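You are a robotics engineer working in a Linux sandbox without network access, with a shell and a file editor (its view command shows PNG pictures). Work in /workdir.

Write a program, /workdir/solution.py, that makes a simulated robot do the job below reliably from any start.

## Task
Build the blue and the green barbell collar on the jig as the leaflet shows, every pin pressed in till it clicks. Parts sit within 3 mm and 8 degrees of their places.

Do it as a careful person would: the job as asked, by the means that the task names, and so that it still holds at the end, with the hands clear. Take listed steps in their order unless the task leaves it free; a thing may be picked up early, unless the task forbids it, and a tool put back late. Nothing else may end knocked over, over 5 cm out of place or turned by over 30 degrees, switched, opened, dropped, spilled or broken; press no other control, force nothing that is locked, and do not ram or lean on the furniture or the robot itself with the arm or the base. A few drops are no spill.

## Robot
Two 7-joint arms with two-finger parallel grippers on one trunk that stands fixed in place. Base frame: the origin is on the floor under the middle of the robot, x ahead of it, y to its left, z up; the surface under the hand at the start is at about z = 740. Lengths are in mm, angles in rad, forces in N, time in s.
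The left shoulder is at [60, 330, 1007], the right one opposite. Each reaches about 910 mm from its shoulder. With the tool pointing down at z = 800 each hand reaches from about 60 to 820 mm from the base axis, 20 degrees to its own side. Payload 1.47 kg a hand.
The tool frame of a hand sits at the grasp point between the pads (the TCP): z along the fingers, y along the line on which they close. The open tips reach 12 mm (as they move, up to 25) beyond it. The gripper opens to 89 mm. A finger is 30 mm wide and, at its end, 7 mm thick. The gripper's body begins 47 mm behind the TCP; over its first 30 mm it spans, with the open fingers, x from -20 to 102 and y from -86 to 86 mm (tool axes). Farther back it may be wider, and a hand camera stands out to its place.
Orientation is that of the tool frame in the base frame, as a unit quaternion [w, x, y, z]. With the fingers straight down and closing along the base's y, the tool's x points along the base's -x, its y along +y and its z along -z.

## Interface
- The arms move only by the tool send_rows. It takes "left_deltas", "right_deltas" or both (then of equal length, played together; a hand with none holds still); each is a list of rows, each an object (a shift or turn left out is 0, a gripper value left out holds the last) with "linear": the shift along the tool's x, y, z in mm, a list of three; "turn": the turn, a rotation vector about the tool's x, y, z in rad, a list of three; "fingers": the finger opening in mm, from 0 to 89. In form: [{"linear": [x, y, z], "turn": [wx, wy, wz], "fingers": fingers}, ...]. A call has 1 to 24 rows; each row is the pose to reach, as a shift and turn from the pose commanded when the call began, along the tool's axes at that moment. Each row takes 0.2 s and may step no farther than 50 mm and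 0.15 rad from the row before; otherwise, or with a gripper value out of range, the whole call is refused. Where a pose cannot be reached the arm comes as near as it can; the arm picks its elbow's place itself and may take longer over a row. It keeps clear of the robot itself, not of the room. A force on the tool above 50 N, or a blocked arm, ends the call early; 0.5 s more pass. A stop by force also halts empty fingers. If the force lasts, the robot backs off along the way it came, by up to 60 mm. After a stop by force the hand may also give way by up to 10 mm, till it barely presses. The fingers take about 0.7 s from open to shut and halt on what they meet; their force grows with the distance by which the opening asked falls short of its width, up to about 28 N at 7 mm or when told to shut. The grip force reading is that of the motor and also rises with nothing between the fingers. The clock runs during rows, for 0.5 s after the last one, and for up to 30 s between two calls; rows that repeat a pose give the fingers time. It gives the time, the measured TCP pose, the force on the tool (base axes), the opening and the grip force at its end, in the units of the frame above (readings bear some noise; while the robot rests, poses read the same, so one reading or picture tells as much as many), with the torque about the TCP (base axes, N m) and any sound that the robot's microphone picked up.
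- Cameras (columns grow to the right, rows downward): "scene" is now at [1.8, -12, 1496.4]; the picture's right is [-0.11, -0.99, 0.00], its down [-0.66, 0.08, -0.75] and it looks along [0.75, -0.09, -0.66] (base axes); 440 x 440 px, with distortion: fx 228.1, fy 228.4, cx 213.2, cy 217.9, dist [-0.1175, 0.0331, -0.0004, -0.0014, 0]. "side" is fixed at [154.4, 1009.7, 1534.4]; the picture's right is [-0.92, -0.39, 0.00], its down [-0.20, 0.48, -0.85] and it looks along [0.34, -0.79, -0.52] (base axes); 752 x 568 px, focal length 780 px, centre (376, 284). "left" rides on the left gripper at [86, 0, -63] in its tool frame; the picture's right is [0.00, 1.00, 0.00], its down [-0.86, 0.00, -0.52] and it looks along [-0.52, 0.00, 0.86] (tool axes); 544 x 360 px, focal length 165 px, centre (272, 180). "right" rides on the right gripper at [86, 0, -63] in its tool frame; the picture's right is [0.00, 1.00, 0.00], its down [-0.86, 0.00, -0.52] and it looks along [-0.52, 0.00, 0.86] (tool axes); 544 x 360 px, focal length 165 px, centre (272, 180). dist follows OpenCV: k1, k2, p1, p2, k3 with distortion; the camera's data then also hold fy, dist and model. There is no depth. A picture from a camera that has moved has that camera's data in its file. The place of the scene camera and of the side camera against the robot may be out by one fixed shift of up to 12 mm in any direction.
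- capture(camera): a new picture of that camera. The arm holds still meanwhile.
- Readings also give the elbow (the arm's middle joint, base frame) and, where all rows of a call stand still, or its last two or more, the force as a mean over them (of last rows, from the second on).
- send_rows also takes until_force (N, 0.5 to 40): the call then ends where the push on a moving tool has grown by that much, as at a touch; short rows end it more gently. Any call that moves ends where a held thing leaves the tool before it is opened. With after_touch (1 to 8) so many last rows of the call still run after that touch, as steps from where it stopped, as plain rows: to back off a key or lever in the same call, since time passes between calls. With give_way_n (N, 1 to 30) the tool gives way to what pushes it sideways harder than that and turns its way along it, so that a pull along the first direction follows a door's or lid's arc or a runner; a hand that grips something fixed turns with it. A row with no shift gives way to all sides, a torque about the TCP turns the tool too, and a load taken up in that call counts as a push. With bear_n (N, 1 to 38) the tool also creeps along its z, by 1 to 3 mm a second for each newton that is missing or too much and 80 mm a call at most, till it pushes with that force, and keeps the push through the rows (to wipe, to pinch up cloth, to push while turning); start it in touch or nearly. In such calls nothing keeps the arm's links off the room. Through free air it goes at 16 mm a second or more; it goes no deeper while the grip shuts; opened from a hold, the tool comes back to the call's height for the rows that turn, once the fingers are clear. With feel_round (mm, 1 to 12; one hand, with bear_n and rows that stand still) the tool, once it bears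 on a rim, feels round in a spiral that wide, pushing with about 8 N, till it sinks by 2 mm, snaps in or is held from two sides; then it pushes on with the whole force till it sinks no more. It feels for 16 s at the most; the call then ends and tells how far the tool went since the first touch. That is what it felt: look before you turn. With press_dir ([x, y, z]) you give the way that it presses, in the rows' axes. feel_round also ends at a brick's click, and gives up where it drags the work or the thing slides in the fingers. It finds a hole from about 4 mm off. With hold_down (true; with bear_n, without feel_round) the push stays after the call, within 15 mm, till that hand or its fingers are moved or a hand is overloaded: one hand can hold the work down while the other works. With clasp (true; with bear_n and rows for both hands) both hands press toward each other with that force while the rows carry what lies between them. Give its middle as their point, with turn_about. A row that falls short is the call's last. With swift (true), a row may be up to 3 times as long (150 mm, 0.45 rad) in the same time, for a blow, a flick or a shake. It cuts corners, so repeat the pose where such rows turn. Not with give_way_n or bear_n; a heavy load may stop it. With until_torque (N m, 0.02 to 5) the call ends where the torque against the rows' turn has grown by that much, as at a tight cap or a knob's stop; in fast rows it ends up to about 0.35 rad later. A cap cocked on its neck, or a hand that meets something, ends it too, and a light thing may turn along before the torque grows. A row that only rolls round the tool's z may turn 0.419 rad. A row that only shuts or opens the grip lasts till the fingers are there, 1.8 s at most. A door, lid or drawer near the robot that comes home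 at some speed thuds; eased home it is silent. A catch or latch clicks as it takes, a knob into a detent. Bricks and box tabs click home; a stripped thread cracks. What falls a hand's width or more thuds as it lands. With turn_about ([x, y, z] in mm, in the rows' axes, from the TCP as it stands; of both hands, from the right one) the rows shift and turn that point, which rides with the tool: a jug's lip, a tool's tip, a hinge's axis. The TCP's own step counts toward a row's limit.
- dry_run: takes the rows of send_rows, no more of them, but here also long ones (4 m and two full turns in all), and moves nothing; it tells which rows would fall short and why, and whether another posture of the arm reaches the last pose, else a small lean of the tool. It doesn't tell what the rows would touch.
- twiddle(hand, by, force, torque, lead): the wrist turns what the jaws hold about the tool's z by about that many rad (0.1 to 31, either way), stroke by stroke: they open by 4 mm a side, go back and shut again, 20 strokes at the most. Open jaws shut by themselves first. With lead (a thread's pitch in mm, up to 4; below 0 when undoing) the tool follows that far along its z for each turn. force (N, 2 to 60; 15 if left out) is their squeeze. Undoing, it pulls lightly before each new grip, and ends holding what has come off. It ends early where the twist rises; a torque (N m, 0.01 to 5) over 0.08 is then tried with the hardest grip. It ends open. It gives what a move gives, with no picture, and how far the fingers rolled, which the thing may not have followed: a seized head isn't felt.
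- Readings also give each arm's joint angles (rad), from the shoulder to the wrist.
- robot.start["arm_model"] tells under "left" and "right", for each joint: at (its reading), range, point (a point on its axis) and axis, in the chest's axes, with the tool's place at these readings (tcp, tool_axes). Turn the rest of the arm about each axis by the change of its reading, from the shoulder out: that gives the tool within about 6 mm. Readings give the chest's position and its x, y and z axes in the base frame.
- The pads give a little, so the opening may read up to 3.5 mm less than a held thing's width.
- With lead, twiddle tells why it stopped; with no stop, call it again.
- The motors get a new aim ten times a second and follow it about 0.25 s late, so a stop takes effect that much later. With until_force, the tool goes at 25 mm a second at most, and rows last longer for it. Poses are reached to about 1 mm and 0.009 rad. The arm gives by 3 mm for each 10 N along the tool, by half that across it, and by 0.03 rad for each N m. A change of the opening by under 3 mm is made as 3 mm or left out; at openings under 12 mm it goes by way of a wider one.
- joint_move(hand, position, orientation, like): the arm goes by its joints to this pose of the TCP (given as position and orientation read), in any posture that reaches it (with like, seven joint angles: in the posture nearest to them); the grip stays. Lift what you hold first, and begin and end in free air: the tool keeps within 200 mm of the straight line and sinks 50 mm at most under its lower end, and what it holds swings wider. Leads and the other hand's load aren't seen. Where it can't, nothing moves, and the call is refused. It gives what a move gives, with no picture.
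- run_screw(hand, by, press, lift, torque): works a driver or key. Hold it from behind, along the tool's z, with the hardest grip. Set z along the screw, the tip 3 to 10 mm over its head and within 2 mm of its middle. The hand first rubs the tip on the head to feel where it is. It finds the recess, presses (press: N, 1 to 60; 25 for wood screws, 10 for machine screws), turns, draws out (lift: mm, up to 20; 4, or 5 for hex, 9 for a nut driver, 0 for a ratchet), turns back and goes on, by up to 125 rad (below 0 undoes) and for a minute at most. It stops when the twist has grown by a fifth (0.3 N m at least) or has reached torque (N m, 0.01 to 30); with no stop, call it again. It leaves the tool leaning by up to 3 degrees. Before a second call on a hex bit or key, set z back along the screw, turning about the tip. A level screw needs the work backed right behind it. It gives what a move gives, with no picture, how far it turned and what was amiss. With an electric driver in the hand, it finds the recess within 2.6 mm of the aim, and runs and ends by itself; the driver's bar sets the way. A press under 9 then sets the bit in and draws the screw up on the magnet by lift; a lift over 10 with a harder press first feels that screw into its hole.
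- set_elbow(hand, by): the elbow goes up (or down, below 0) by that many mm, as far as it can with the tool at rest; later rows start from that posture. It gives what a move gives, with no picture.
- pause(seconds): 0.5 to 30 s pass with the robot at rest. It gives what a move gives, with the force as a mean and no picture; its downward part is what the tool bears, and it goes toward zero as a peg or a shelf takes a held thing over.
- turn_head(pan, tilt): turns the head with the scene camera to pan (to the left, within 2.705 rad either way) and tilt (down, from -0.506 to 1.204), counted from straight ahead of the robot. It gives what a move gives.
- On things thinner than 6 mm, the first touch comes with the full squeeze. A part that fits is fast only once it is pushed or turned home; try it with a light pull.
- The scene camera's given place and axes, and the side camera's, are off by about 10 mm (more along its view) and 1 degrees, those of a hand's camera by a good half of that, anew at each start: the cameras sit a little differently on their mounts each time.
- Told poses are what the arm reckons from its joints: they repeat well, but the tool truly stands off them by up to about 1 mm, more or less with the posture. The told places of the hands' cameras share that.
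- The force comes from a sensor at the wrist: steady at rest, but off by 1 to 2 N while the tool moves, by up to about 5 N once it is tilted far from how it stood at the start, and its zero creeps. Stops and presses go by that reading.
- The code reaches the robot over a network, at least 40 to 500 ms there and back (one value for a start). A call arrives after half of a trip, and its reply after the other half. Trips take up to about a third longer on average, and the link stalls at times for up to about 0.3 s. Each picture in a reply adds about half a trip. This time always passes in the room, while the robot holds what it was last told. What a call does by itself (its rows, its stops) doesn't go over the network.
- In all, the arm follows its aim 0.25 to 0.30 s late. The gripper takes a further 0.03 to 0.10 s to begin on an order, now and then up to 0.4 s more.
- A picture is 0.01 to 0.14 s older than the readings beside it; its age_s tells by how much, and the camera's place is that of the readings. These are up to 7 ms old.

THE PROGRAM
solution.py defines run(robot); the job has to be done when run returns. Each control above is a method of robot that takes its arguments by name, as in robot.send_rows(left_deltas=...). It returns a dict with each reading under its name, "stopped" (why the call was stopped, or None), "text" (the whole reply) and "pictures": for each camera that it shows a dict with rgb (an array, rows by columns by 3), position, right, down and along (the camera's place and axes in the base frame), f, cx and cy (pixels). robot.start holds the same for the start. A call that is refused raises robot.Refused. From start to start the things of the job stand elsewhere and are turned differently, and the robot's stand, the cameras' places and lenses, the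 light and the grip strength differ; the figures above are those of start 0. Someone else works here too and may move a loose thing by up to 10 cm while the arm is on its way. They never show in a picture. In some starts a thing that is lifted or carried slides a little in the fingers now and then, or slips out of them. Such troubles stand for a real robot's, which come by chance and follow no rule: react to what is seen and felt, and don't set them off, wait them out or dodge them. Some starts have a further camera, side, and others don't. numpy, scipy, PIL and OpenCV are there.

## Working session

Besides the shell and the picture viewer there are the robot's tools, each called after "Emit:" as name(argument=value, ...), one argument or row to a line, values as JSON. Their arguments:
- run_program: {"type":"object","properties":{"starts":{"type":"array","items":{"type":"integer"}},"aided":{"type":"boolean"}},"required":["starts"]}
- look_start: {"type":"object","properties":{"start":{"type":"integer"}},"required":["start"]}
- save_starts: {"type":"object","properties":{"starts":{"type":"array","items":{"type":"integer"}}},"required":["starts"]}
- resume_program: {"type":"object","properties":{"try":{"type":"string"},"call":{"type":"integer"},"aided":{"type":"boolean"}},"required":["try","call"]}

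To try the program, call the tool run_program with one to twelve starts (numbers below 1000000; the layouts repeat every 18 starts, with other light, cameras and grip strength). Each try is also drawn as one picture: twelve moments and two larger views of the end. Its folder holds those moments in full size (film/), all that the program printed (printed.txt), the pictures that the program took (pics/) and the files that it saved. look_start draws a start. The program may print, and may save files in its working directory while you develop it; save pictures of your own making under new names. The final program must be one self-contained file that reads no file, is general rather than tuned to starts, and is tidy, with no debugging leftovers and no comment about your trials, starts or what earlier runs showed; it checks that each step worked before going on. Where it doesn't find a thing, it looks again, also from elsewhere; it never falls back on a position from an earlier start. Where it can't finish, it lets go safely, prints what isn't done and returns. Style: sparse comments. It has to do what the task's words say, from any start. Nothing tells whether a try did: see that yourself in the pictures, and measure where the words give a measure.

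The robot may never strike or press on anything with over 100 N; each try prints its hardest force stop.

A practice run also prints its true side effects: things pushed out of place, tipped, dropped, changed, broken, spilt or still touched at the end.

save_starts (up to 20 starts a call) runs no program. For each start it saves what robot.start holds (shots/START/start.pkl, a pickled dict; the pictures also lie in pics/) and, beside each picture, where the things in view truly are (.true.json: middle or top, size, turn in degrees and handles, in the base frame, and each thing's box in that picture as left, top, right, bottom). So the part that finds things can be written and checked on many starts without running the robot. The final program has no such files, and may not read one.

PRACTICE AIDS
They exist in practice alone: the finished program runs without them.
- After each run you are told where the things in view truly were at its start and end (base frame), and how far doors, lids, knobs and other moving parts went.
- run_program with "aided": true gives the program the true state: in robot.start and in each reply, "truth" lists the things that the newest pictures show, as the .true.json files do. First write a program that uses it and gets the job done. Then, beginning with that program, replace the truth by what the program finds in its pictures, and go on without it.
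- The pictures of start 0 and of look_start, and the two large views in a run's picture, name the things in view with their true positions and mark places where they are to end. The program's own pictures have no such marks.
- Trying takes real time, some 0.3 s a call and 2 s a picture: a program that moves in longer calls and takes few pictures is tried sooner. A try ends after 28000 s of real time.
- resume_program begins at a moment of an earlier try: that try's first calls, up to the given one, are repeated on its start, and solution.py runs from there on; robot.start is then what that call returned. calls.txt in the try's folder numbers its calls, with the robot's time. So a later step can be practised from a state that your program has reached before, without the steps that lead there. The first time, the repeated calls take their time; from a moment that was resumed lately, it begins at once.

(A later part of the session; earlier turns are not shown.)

```bash
cd /workdir && wc -l src/*.py && cat src/i_job.py
```

```text
    94 src/a_geo.py
   222 src/b_shapes.py
   330 src/c_vision.py
   209 src/d_arm.py
    87 src/e_room.py
   243 src/f_bench.py
   354 src/g_plan.py
   252 src/h_scout.py
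   522 src/i_job.py
  2313 total


# ---------------------------------------------------------------- building

# Where a pin's or a pad's tip is tried in turn, from the aim: along the fingers' faces and across them.
PROBES = {'pin': sorted(lattice(np.arange(-3, 4) * 2.3, (0, 2, -2)), key=lambda offset: norm(offset * (1, 1.5)))[:17],
          'pad': sorted(lattice((0, 1.8, -1.8, 3.6, -3.6), (0, 1, -1)), key=lambda offset: norm(offset * (1, 1.5)))[:11]}


class Builder(Scout):
    """Takes the parts to their places."""

    def __init__(self, robot):
        super().__init__(robot)
        self.tasks, self.task, self.planner, self.misses = [], None, None, 0
        self.failures = []

    @property
    def collars(self):
        """For each collar, the tasks of its jaws and its lever."""
        return self.tasks[0:8:2], self.tasks[1:8:2]

    def relocate(self, view, thing):
        """Fits a loose thing to the view from above it."""
        bench = self.bench
        if thing.colour in KINDS:
            share, count = fit_pose(thing, [view], bench.things, (5, 4, 3, 2, 2), (3, 3, 1e-3, 1e-5, 1e-5, .1))
            there = share > .7 or share > .45 and bench.agreement(thing, view)[0] > .5
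        else:
            before = thing.middle
            share, count = fit_pose(thing, [view], bench.things, (4, 3, 2, 2), (1.5, 1.5, 1e-3, 1e-5, 1e-5, .04))
            LOG('   support', support(thing, [view], bench.things), thing.middle - before)
            there = support(thing, [view], bench.things)[0] > .22
        LOG('relocate', thing.kind, share, count, thing.middle, SHOW(view, [thing], 'pick'))
        if not there:
            bench.loose.remove(thing)
            bench.hints[thing.colour] += [thing.middle] * (thing.colour not in KINDS)
        bench.refresh(view)
        if thing not in bench.loose:
            raise Setback(f'the {thing.kind} is no longer where it was')

    @staticmethod
    def descend(arm, tool, clearance=None, leeway=2):
        """Feels its way down to the pose, or on to the ground that is expected that far below it, and back up."""
        arm.settle(shift(25 * Z) @ tool, .8)
        arm.feel(-17 * Z, 4)
        if (arm.pose - tool)[2, 3] > 11:
            raise Setback('the fingers met something on the way down')
        arm.settle(shift(8 * Z) @ tool, .4)
        arm.feel(-(8 if clearance is None else 11.5 + clearance) * Z, 3, 2.5)
        LOG('   descend', (arm.pose - tool)[:3, 3])
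        short = (arm.pose - tool)[2, 3]
        if short > leeway:
            raise Setback('the fingers met something on the way down')
        if clearance is not None:
            arm.move(shift((2.2 if short > 1 and leeway > 2 else max(.6, clearance)) * Z) @ arm.pose)

    def pick(self, plan, thing):
        arm, grip, bench = plan.arm, plan.grip, self.bench
        self.travel(arm, shift((25 if thing.kind == 'pin' else 45) * Z) @ thing.pose @ grip.tool, plan.opening, rest=2)
        self.relocate(arm.look(), thing)
        tool = thing.pose @ grip.tool
        self.failures.append((arm, tool))
        if bench.relief(*[other for other in bench.loose if other.kind == 'pin']).room(tool, plan.opening) < 0:
            raise Setback('the fingers have no room')
        bench.loose.remove(thing)
        bench.hints[thing.colour].insert(0, thing.middle)
        lying_pad = thing.kind == 'pad' and grip.width > 10 and abs(thing.pose[2, 1]) > .98
        self.descend(arm, tool, .5 if thing.kind == 'pin' else 3.8 if lying_pad else None)
        arm.width = arm.grip(0)
        LOG('grip', thing.kind, 'gap', arm.width, 'width', grip.width, 'miss', (arm.pose - tool)[:3, 3], arm.read('force'))
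        if lying_pad and abs(arm.width + grip.width - 32) < 2.5:  # the width tells that its other face is up
            thing.pose = thing.pose @ about(Y, np.r_[0 * X, np.pi * Z])
        elif not -4 < arm.width - grip.width < 2.5:
            arm.grip(plan.opening)
            raise Setback(f'the fingers did not get the {thing.kind}')
        bench.hints[thing.colour].pop(0)
        self.failures.pop()
        arm.load, arm.held = thing, inv(frame(tool[:3, :3], arm.pose[:3, 3])) @ thing.pose
        arm.held[1, 3] = inv(grip.tool)[1, 3]
        arm.move(shift(20 * Z) @ arm.pose, stride=12)
        self.bring_in(arm)

    def bring_in(self, arm):
        """Takes a thing that was lifted near the table's edge farther in, so that it cannot fall off."""
        relief, points, pose, ways = self.bench.relief(), moved(arm.pose, self.outline(arm, [arm.gap])), arm.pose, [0 * X]
        for step in 10 * np.c_[polar(1, np.arange(0, 360, 15)), np.zeros(24)]:
            ways += itertools.takewhile(lambda way: relief.above(points + way) > 5 and arm.strain(shift(way) @ pose) < 2,
                                        np.outer(range(1, 13), step))
        way = max(ways, key=lambda way: min(self.bench.inset(pose[:3, 3] + way), 140) - .3 * norm(way))
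        if norm(way) > 15 and arm.reaches(arm.stances([shift(way) @ pose])):
            LOG('bring in', way)
            arm.run(arm.stances([shift(way) @ pose]), stride=5, until_force=4)

    def sweep(self, sweep, thing):
        arm, bench = sweep.arm, self.bench
        self.failures.append((arm, sweep.tool))
        self.travel(arm, shift(25 * Z) @ sweep.tool, 0, sink=25)
        bench.loose.remove(thing)
        bench.hints[thing.colour].insert(0, thing.middle)
        self.descend(arm, sweep.tool, 1.1, 5)
        left = arm.feel(sweep.way, 7)
        LOG('swept', norm(sweep.way), left, SHOW(arm.look(), [thing], 'swept'))
        self.last = bench.hints[thing.colour][0] = thing.middle + unit(sweep.way) * max(0, norm(sweep.way) - left - 9)
        arm.move(shift(35 * Z - 6 * unit(sweep.way)) @ arm.pose)

    def see_held(self, arm, view):
        """Finds how the thing sits in the fingers."""
        thing, fits = arm.load, []
        if thing.colour in KINDS:
            spread, good, slides = (2, .7, 1.5, .02, .05, .04), .75, lattice((0, 4, -4), [0], (0, 4), [0], (0, .15, -.15), [0])
        else:
            spread, good, slides = (1, .5, 1, .01, .02, .01), .55, np.outer((0, 3, -3, 6, -6), np.r_[arm.held[:3, 2], 0 * Z])
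        for slide in slides:
            guess = about(18 * Z, slide) @ arm.held

            def put(motion):
                thing.pose = view.tool @ about(18 * Z, motion) @ guess
            share, count = adjust(put, spread, [(view, thing)], self.bench.things, (5, 4, 3, 2, 2))
            fits.append((share - .05 * bool(fits), inv(view.tool) @ thing.pose))
            if fits[0][0] > good:
                break
        share, held = max(fits, key=lambda fit: fit[0])
        change, arm.held = held @ inv(arm.held), held
        thing.pose = view.tool @ held
        LOG('inspect', thing.kind, view.slip, 'held %.2f %d' % (share, count), len(fits), moved(change, 18 * Z) - 18 * Z, np.degrees(turn_of(change)), SHOW(view, [thing, self.bench.jig] + self.bench.fitted, 'held'))

    def inspect(self, arm, task):
        """Sees where the hand is over the jig, how the thing sits in the fingers and how its base stands."""
        thing, view = arm.carried(), arm.look()
        thing.pose = view.tool @ arm.held
        self.bench.anchor(view, [thing])
        arm.trust(view)
        if task.base:
            fit_pose(task.base.thing, [view], self.bench.things + [thing], (3, 2, 2), (.7, .7, .5, .005, .005, .015))
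            LOG('   base', task.base.thing.middle - moved(task.base.goals[0], task.base.thing.solid.middle), np.degrees(turn_of(task.base.thing.pose @ inv(task.base.goals[0]))))
        self.see_held(arm, view)

    @staticmethod
    def release(arm):
        thing, arm.load = arm.load, None
        thing.pose = arm.pose @ arm.held
        arm.grip(arm.width + 9)
        arm.feel(20 * Z, 8)
        arm.move(shift(35 * Z) @ arm.pose, rest=2)
        return thing

    def put_down(self, arm, pose):
        """Leaves the held thing on the table in that pose."""
        self.travel(arm, shift(12 * Z) @ pose @ inv(arm.held), sink=12)
        thing = arm.carried()
        self.last = moved(pose, thing.solid.middle)
        arm.feel(-16 * Z, 3, 2.5)
        LOG('put down', (arm.pose @ arm.held - pose)[:3, 3], pose[2, :3], SHOW(arm.look(), [Thing(thing.kind, '', pose)], 'down'))
        self.release(arm).pose = pose
        if thing.colour in KINDS and pose[2, 2] > .999:
            self.bench.loose.append(thing)
        else:
            self.bench.hints[thing.colour].insert(0, self.last)

    @staticmethod
    def take(arm, grip, pose):
        """Closes the hand on a thing that the other one holds in that pose. Returns whether it has got it."""
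        tool, way = pose @ grip.tool, -pose[:3, :3] @ way_out(grip)
        arm.settle(shift(-45 * way) @ tool, .8)
        if arm.feel(33 * way, 4) > 3:
            return False
        arm.settle(shift(-12 * way) @ tool, .5)
        if arm.feel(12 * way, 4, 3) > 3:
            return False
        arm.width = arm.grip(0)
        arm.held = inv(frame(tool[:3, :3], arm.pose[:3, 3])) @ pose
        LOG('take', arm.width, grip.width, (arm.pose - tool)[:3, 3], arm.read('force'), SHOW(arm.look(), [Thing(_builders[-1].task.kind, '', pose)], 'take'))
        arm.held[1, 3] = inv(grip.tool)[1, 3]
        return -4 < arm.width - grip.width < 2.5

    def hand_over(self, giver, plan):
        """Passes the held thing to the other hand."""
        taker, grip, opening = self.arms[giver is self.arms[0]], plan.taking, plan.taking.width + 14
        self.travel(giver, plan.goal @ inv(giver.held), rest=2)
        thing = giver.carried()
        self.see_held(giver, giver.look())
        pose, out = thing.pose, thing.pose[:3, :3] @ way_out(grip)
        way = self.way_through(taker, [shift(110 * out) @ pose @ grip.tool], [taker.gap, opening])
        if not taker.reaches(way + [way[-1] - np.r_[110 * out, 0 * Z]]):
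            raise OutOfReach(f'the {taker.side} arm does not reach there')
        self.follow(taker, way, opening, 0)
        taker.move(shift(45 * out) @ pose @ grip.tool, opening, stride=20)
        with contextlib.suppress(Setback):
            if giver.holds and self.take(taker, grip, pose):
                taker.load, giver.load = thing, None
        leaver, left = (giver, plan.grip) if taker.load else (taker, grip)
        out = pose[:3, :3] @ way_out(left)
        leaver.grip(left.width + 12)
        leaver.feel(30 * out, 10)
        leaver.move(shift(70 * out) @ leaver.pose)
        if not taker.holds:
            self.failures.append((taker, grip.tool))
            raise Setback(f'the {thing.kind} was not passed on')

    @staticmethod
    def lower(arm, goal, force):
        """Brings the held thing down to the pose, feeling its way. Returns by how much it stays above."""
        arm.feel((goal @ inv(arm.held) - arm.pose)[:3, 3], force, 3.5)
        return (arm.pose @ arm.held - goal)[2, 3]

    def seat(self, arm, task, goal):
        """Sets a jaw or a lever on its pegs or its lug."""
        hover = shift(task.aside + task.hover * Z) @ goal
        self.travel(arm, hover @ inv(arm.held), rest=2, sink=task.hover)
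        self.inspect(arm, task)
        arm.settle(hover @ inv(arm.held))
        if self.lower(arm, shift(task.aside + 9 * Z) @ goal, 4) > 2:
            raise Setback('it met something on the way down')
        arm.settle(shift(9 * Z) @ goal @ inv(arm.held))
        above = self.lower(arm, shift(-3 * Z) @ goal, 5) - 3
        LOG('seat', above, (inv(goal) @ arm.pose @ arm.held)[:3, 3], arm.read('force'))
        if above > 2.5:
            raise Setback('it does not go down into its place')
        thing = self.release(arm)
        view = arm.look()
        self.bench.anchor(view, [thing])
        thing.pose = goal
        share, count = fit_pose(thing, [view], self.bench.things, (4, 3, 2, 2), (2, 2, 1, .02, .02, .05))
        LOG('placed', share, count, thing.offset(goal), thing.middle - moved(goal, thing.solid.middle), np.degrees(turn_of(inv(goal) @ thing.pose)), SHOW(view, [thing], 'placed'))
        self.last = thing.middle
        if share < .55 or thing.offset(goal) > 3.5:
            self.bench.hints[thing.colour].insert(0, self.last)
            raise Setback('it does not sit right')
        self.accept(task, thing)

    def accept(self, task, thing):
        self.bench.fitted.append(thing)
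        task.thing, task.done = thing, True

    def probe(self, arm, task, goal):
        """Tries the aim and then the places around it till the held pin or pad goes in."""
        across = unit(arm.pose[:3, 1] * (1, 1, 0))
        along, entry, height = np.cross(across, Z), task.hover - 6, task.hover
        for offset in PROBES[task.kind]:
            aim = shift(task.aside + offset @ np.array([along, across])) @ goal
            arm.settle(shift(height * Z) @ aim @ inv(arm.held))
            proud = task.proud + self.lower(arm, shift(task.proud * Z) @ aim, 5)
            LOG('probe', offset, proud, (inv(goal) @ arm.pose @ arm.held)[:3, 3], arm.read('force'))
            arm.carried()
            if proud < entry - 6.5 and (proud > task.proud + 1 or norm(offset) < 2.5):
                return
            height = max(proud, entry) + 2.5
            arm.move(shift((height - proud) * Z) @ arm.pose, stride=8)
        raise Setback('it does not find its way in')

    def start(self, arm, task, goal):
        """Starts a pin in its hole or a pad in its dovetail."""
        self.travel(arm, shift(task.aside + task.hover * Z) @ goal @ inv(arm.held), rest=2, sink=task.hover - task.proud)
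        self.inspect(arm, task)
        self.probe(arm, task, task.true_to_base(goal))
        task.thing = self.release(arm)
        self.bench.fitted.append(task.thing)

    def fingertips_to(self, points, yaws, thing, high):
        """Brings the shut fingertips of the handier arm that high over the first of the points on the thing."""
        relief, options = self.bench.relief(thing), []
        for arm, yaw, lean in itertools.product(self.arms, yaws, rad([0, 5, 10, 16])):
            tip = turn(lean * unit(np.cross(points[0] - arm.shoulder, Z))) @ turn(rad(yaw) * Z) @ DOWN
            lift = np.minimum((15, 7), thing.solid.high[0]) @ abs(tip[2, :2])
            poses = [shift(point + lift * Z) @ tip @ shift(-fingertip(0) * Z) for point in points]
            if all(relief.above(moved(pose, BODY)) > 6 for pose in poses):
                here, there = arm.stances(poses[:1])
                cost = effort(arm, poses[0], high + 15) + shunned(arm, poses[0], self.failures) + 8 * lean
                options.append((cost + arm.waits + abs(there[5] - here[5]) / 5, arm, poses[0]))
        for cost, arm, pose in sorted(options, key=lambda option: option[0])[:8]:
            if cost < np.inf and self.can_reach(arm, [shift(high * Z) @ pose], [arm.gap, 0], high):
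                self.travel(arm, shift(high * Z) @ pose, 0)
                arm.settle(shift(high * Z) @ pose, .6)
                return arm, pose
            self.failures.append((arm, pose))
        raise Setback('no arm reaches there')

    def press(self, task):
        """Pushes the started pin or pad home with the shut fingertips."""
        thing, goal = task.thing, task.true_to_base(task.goals[0])
        top = moved(goal, np.array([0, thing.kind == 'pad', thing.solid.high[2]]))
        high = moved(thing.pose, thing.solid.hull)[:, 2].max() - top[2] + 8
        yaws = range(0, 360, 15) if thing.kind == 'pin' else bearing(goal[:3, 0]) + np.array([0, 180])
        arm, pose = self.fingertips_to([top], yaws, thing, high)
        clicks = self.link.clicks
        arm.feel(-(high + 6) * Z, 3)
        proud = (arm.pose - pose)[2, 3]
        LOG('touch', (arm.pose - pose)[:3, 3])
        there = proud > -4
        if there and (thing.kind == 'pin' or proud > 0):
            proud -= arm.press(proud + 3, 40 if thing.kind == 'pin' or proud > 1.5 else 12)
        arm.move(shift(30 * Z) @ arm.pose)
        thing.pose = shift(max(proud, 0) * Z) @ goal
        LOG('pressed', proud, self.link.clicks - clicks)
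        if not there or thing.kind == 'pad' and not self.pad_shows(arm, task):
            self.bench.fitted.remove(thing)
            self.last, task.thing = top, None
            self.drops.append(top)
            raise Setback(f'the {thing.kind} is not where it was put')
        task.done = self.link.clicks > clicks or thing.kind == 'pad' and proud < 1.5
        if not task.done:
            raise Setback('it does not go home')

    def pad_shows(self, arm, task):
        """Whether the pad covers the jaw's inside, as seen from across the collar."""
        target = moved(task.goals[0], np.array([0, -48, TOP]))
        yaw = arm.sign * (np.degrees(stance_of(arm.pose)[5]) - bearing(target - arm.shoulder))
        views = self.look_at(arm, target, 110, yaw, 0)
        if not views:
            raise Setback('the pad cannot be seen')
        self.bench.anchor(views[0], [])
        wall = views[0].sample(task.thing, self.bench.things, task.base.colour)
        LOG('pad shows', wall.mean(), len(wall), SHOW(views[0], [task.thing], 'pad'))
        return wall.sum() < .7 * len(wall)

    def survey_collar(self, tasks):
        """Fits a collar's jaws and lever to two views of it. Returns how far each stands from its place."""
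        bench, centre = self.bench, tasks[0].goals[0][:3, 3] + 30 * Z
        arm = self.nearest_arm(centre)
        views = [view for yaw in (60, 160) for view in self.look_at(arm, centre, 135, yaw, 0)]
        for view in views:
            bench.anchor(view, [])
        offs = []
        for task in tasks:
            thing = task.thing
            share, _ = fit_pose(thing, views, bench.things, (6, 4, 3, 2, 2), (2, 2, 1, .01, .01, .1))
            offs.append(thing.offset(task.goals[0]) if share > .5 else np.inf)
            LOG('collar', task.name, share, offs[-1], thing.middle - moved(task.goals[0], thing.solid.middle), np.degrees(turn_of(inv(task.goals[0]) @ thing.pose)))
        LOG(SHOW(views[0], [task.thing for task in tasks] + bench.fitted, 'collar'))
        return offs

    def close_lever(self, task):
        """Swings a pinned lever back onto its post by its handle."""
        out = np.r_[unit(HANDLE[3] - HANDLE[2]), 0]
        spot = np.r_[HANDLE[2], 7] + 6 * out + 11.5 * np.cross(Z, out)
        start, end = moved(task.thing.pose, spot + 5 * np.cross(Z, out)), moved(task.goals[0], spot)
        yaws = bearing(task.goals[0][:3, :3] @ out) + np.array([0, 180])
        arm, pose = self.fingertips_to([start, end], yaws, task.thing, 22)
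        if arm.feel(-22 * Z, 3) > 4:
            raise Setback('the fingers met something beside the lever')
        way = (end - arm.pose[:3, 3]) * (1, 1, 0)
        left = arm.feel(way, 2, 1.5)
        LOG('close lever', way, left)
        arm.move(shift(-3 * unit(way)) @ arm.pose)
        arm.move(shift(45 * Z) @ arm.pose)

    def check_seats(self):
        """Looks at the parts that sit on the jig without pins; one that has been knocked has to be fitted anew."""
        for collar in self.collars:
            tasks = [task for task in collar if task.done]
            if not tasks or any(task.thing and task.base in collar for task in self.tasks):
                continue
            for task, off in zip(tasks, self.survey_collar(tasks)):
                if off > 4.5:
                    self.bench.fitted.remove(task.thing)
                    self.bench.hints[task.colour].append(task.thing.middle)
                    task.thing, task.done = None, False

    def finish(self):
        """Checks both collars; a lever that has swung out on its pin is closed."""
        for tasks in self.collars:
            offs = self.survey_collar(tasks)
            for _ in range(4):
                if 2.5 < offs[-1] < np.inf:
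                    try:
                        self.close_lever(tasks[-1])
                    except Setback:
                        self.recover()
                    offs = self.survey_collar(tasks)
            for task, off in zip(tasks, offs):
                task.done = off < 6
        if not all(task.done for task in self.tasks):
            raise Deadlock('not every part is seen in its place')

    def recover(self):
        """Gets the hands clear, and looks for a thing that has slipped from the fingers."""
        for arm in self.arms:
            lost = None if arm.holds else arm.load
            if lost:
                LOG('LOST', arm.load.kind, arm.pose[:3, 3], arm.gap, SHOW(arm.look(), [arm.load], 'lost'))
                self.last, arm.load = arm.pose[:3, 3], None
                self.drops += [self.last] * (lost.kind == 'pin')
            if arm.pose[2, 3] < self.bench.table + 110:
                with contextlib.suppress(Setback):
                    arm.feel(35 * Z, 15)
            if lost:
                self.search(self.task, 0)
            if lost and lost.colour in KINDS:
                self.nearest_part(self.task, lambda place: True)
                self.check_seats()

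    def choose(self, planner, misses):
        """The best plan that the arm can follow, or a sweep if that serves better."""
        task, thing = planner.task, planner.thing
        for _ in range(16):
            plan = planner.plan(misses)
            hardship = 9 + 14 * turns_needed(thing.kind, -thing.pose[2, :3]) + 8 * (thing.colour in KINDS)
            sweep = planner.sweep() if plan is None or plan.cost > hardship else None
            if sweep and (plan is None or sweep.cost + hardship - 9 < plan.cost):
                plan, tools = sweep, [sweep.tool, shift(sweep.way) @ sweep.tool]
            elif plan:
                tools = [thing.pose @ plan.grip.tool, shift(task.proud * plan.final * Z) @ plan.goal @ plan.grip.tool]
            else:
                break
            arm, above = plan.arm, [shift(40 * Z) @ tool for tool in tools]
            if not self.can_reach(arm, above[:1], [arm.gap], 40):
                self.failures.append((arm, tools[0]))
            elif not self.can_reach(arm, above, [arm.gap], 40):
                self.failures.append((arm, tools[0] if plan is sweep else plan.goal @ plan.grip.tool))
            else:
                return plan
        self.tries += [thing.middle] * 2
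        raise Setback('no grip reaches its part')

    def fetch(self, task, thing, misses):
        """Takes the thing up, or else pushes it to where it can be taken."""
        self.last, self.misses, self.looks, self.planner = thing.middle, misses, [], None
        self.tries.append(thing.middle)
        if not task.base and thing.offset(task.goals[0]) < 3.5:
            self.bench.loose.remove(thing)
            self.accept(task, thing)
            return
        self.planner = Planner(self.bench, self.arms, task, thing, self.failures)
        plan = self.choose(self.planner, misses)
        if isinstance(plan, Sweep):
            LOG('SWEEP', plan.arm.side, plan.cost, plan.way, 'lean', np.degrees(np.arccos(-plan.tool[2, 2])))
            self.sweep(plan, thing)
        else:
            LOG('PLAN', task.name, plan.arm.side, plan.cost, plan.final, 'opening', plan.opening, 'lean', np.degrees(np.arccos(-(thing.pose @ plan.grip.tool)[2, 2])), np.degrees(np.arccos(-(plan.goal @ plan.grip.tool)[2, 2])))
            self.pick(plan, thing)

    def deliver(self, arm, task):
        """Takes the held part to its goal, or else to a place where it can be gripped anew."""
        plan = self.planner.deliver(arm, self.misses)
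        if plan is None:
            raise Deadlock('there is no place for its part')
        LOG('deliver', arm.side, plan.cost, plan.final, plan.taking and 'HAND', plan.goal[:3, 3])
        try:
            if plan.taking:
                self.hand_over(arm, plan)
            elif not plan.final:
                self.put_down(arm, plan.goal)
            elif task.base:
                self.start(arm, task, plan.goal)
            else:
                self.seat(arm, task, plan.goal)
        except OutOfReach:
            self.failures.append((arm, plan.goal @ plan.grip.tool))
        except Setback:
            self.misses += plan.final
            raise

    def step(self, task, clearing=False):
        """One step towards fitting the task's part, or towards clearing such parts from behind the jig."""
        if task is not self.task:
            self.task, self.last, self.failures, self.tries = task, None, [], []
        carrier = [arm for arm in self.arms if arm.load]
        try:
            if task.thing:
                self.press(task)
            elif carrier:
                self.deliver(carrier[0], task)
            elif self.misses > 1 and not clearing:
                self.misses = 0
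                self.check_seats()
            elif not clearing:
                self.fetch(task, self.find(task), 0)
            elif thing := self.nearest_part(task, lambda place: self.bench.behind_jig(place) and count_near(place, self.tries, 8) < 8):
                self.fetch(task, thing, np.inf)
            else:
                return False
        except Setback as setback:
            LOG('SETBACK', setback)
            self.recover()
        return True

    def carry_out(self, tasks):
        while task := next((task for task in tasks if not task.done), None):
            task.steps += 1
            if task.steps > 45:
                raise Deadlock('it went wrong too often')
            self.step(task)

    def build(self):
        self.prepare()
        self.tasks = list_tasks(self.bench.jig)
        parts, first_pin = self.tasks[:8], self.tasks[8]
        for count in range(30):  # once the collars stand, the hand has no room behind them
            if count > 24 and not any(arm.load for arm in self.arms) or not self.step(first_pin, clearing=True):
                break
        self.carry_out(parts)
        self.check_seats()
        self.carry_out(parts)
        self.search(first_pin, 1)
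        self.carry_out(self.tasks)
        self.finish()

    def withdraw(self):
        """Sets down whatever is still held, and takes both hands clear."""
        for arm in self.arms if self.bench else []:
            with contextlib.suppress(Setback):
                plan = arm.holds and self.planner.deliver(arm, np.inf, alone=True)
                if plan:
                    self.put_down(arm, plan.goal)
            with contextlib.suppress(Setback):
                if arm.holds:
                    arm.feel((self.bench.table - arm.pose[2, 3]) * Z, 3)
                    self.release(arm)
            with contextlib.suppress(Setback):
                self.park(arm)


def run(robot):
    builder = Builder(robot)
    try:
        builder.build()
    except (Setback, Deadlock) as trouble:
        LOG(traceback.format_exc())
        left = ', '.join(task.name for task in builder.tasks if not task.done) or 'the check of both collars'
        print(f'Stopped: {trouble}. Not done: {left if builder.tasks else "everything"}.')
    builder.withdraw()
```

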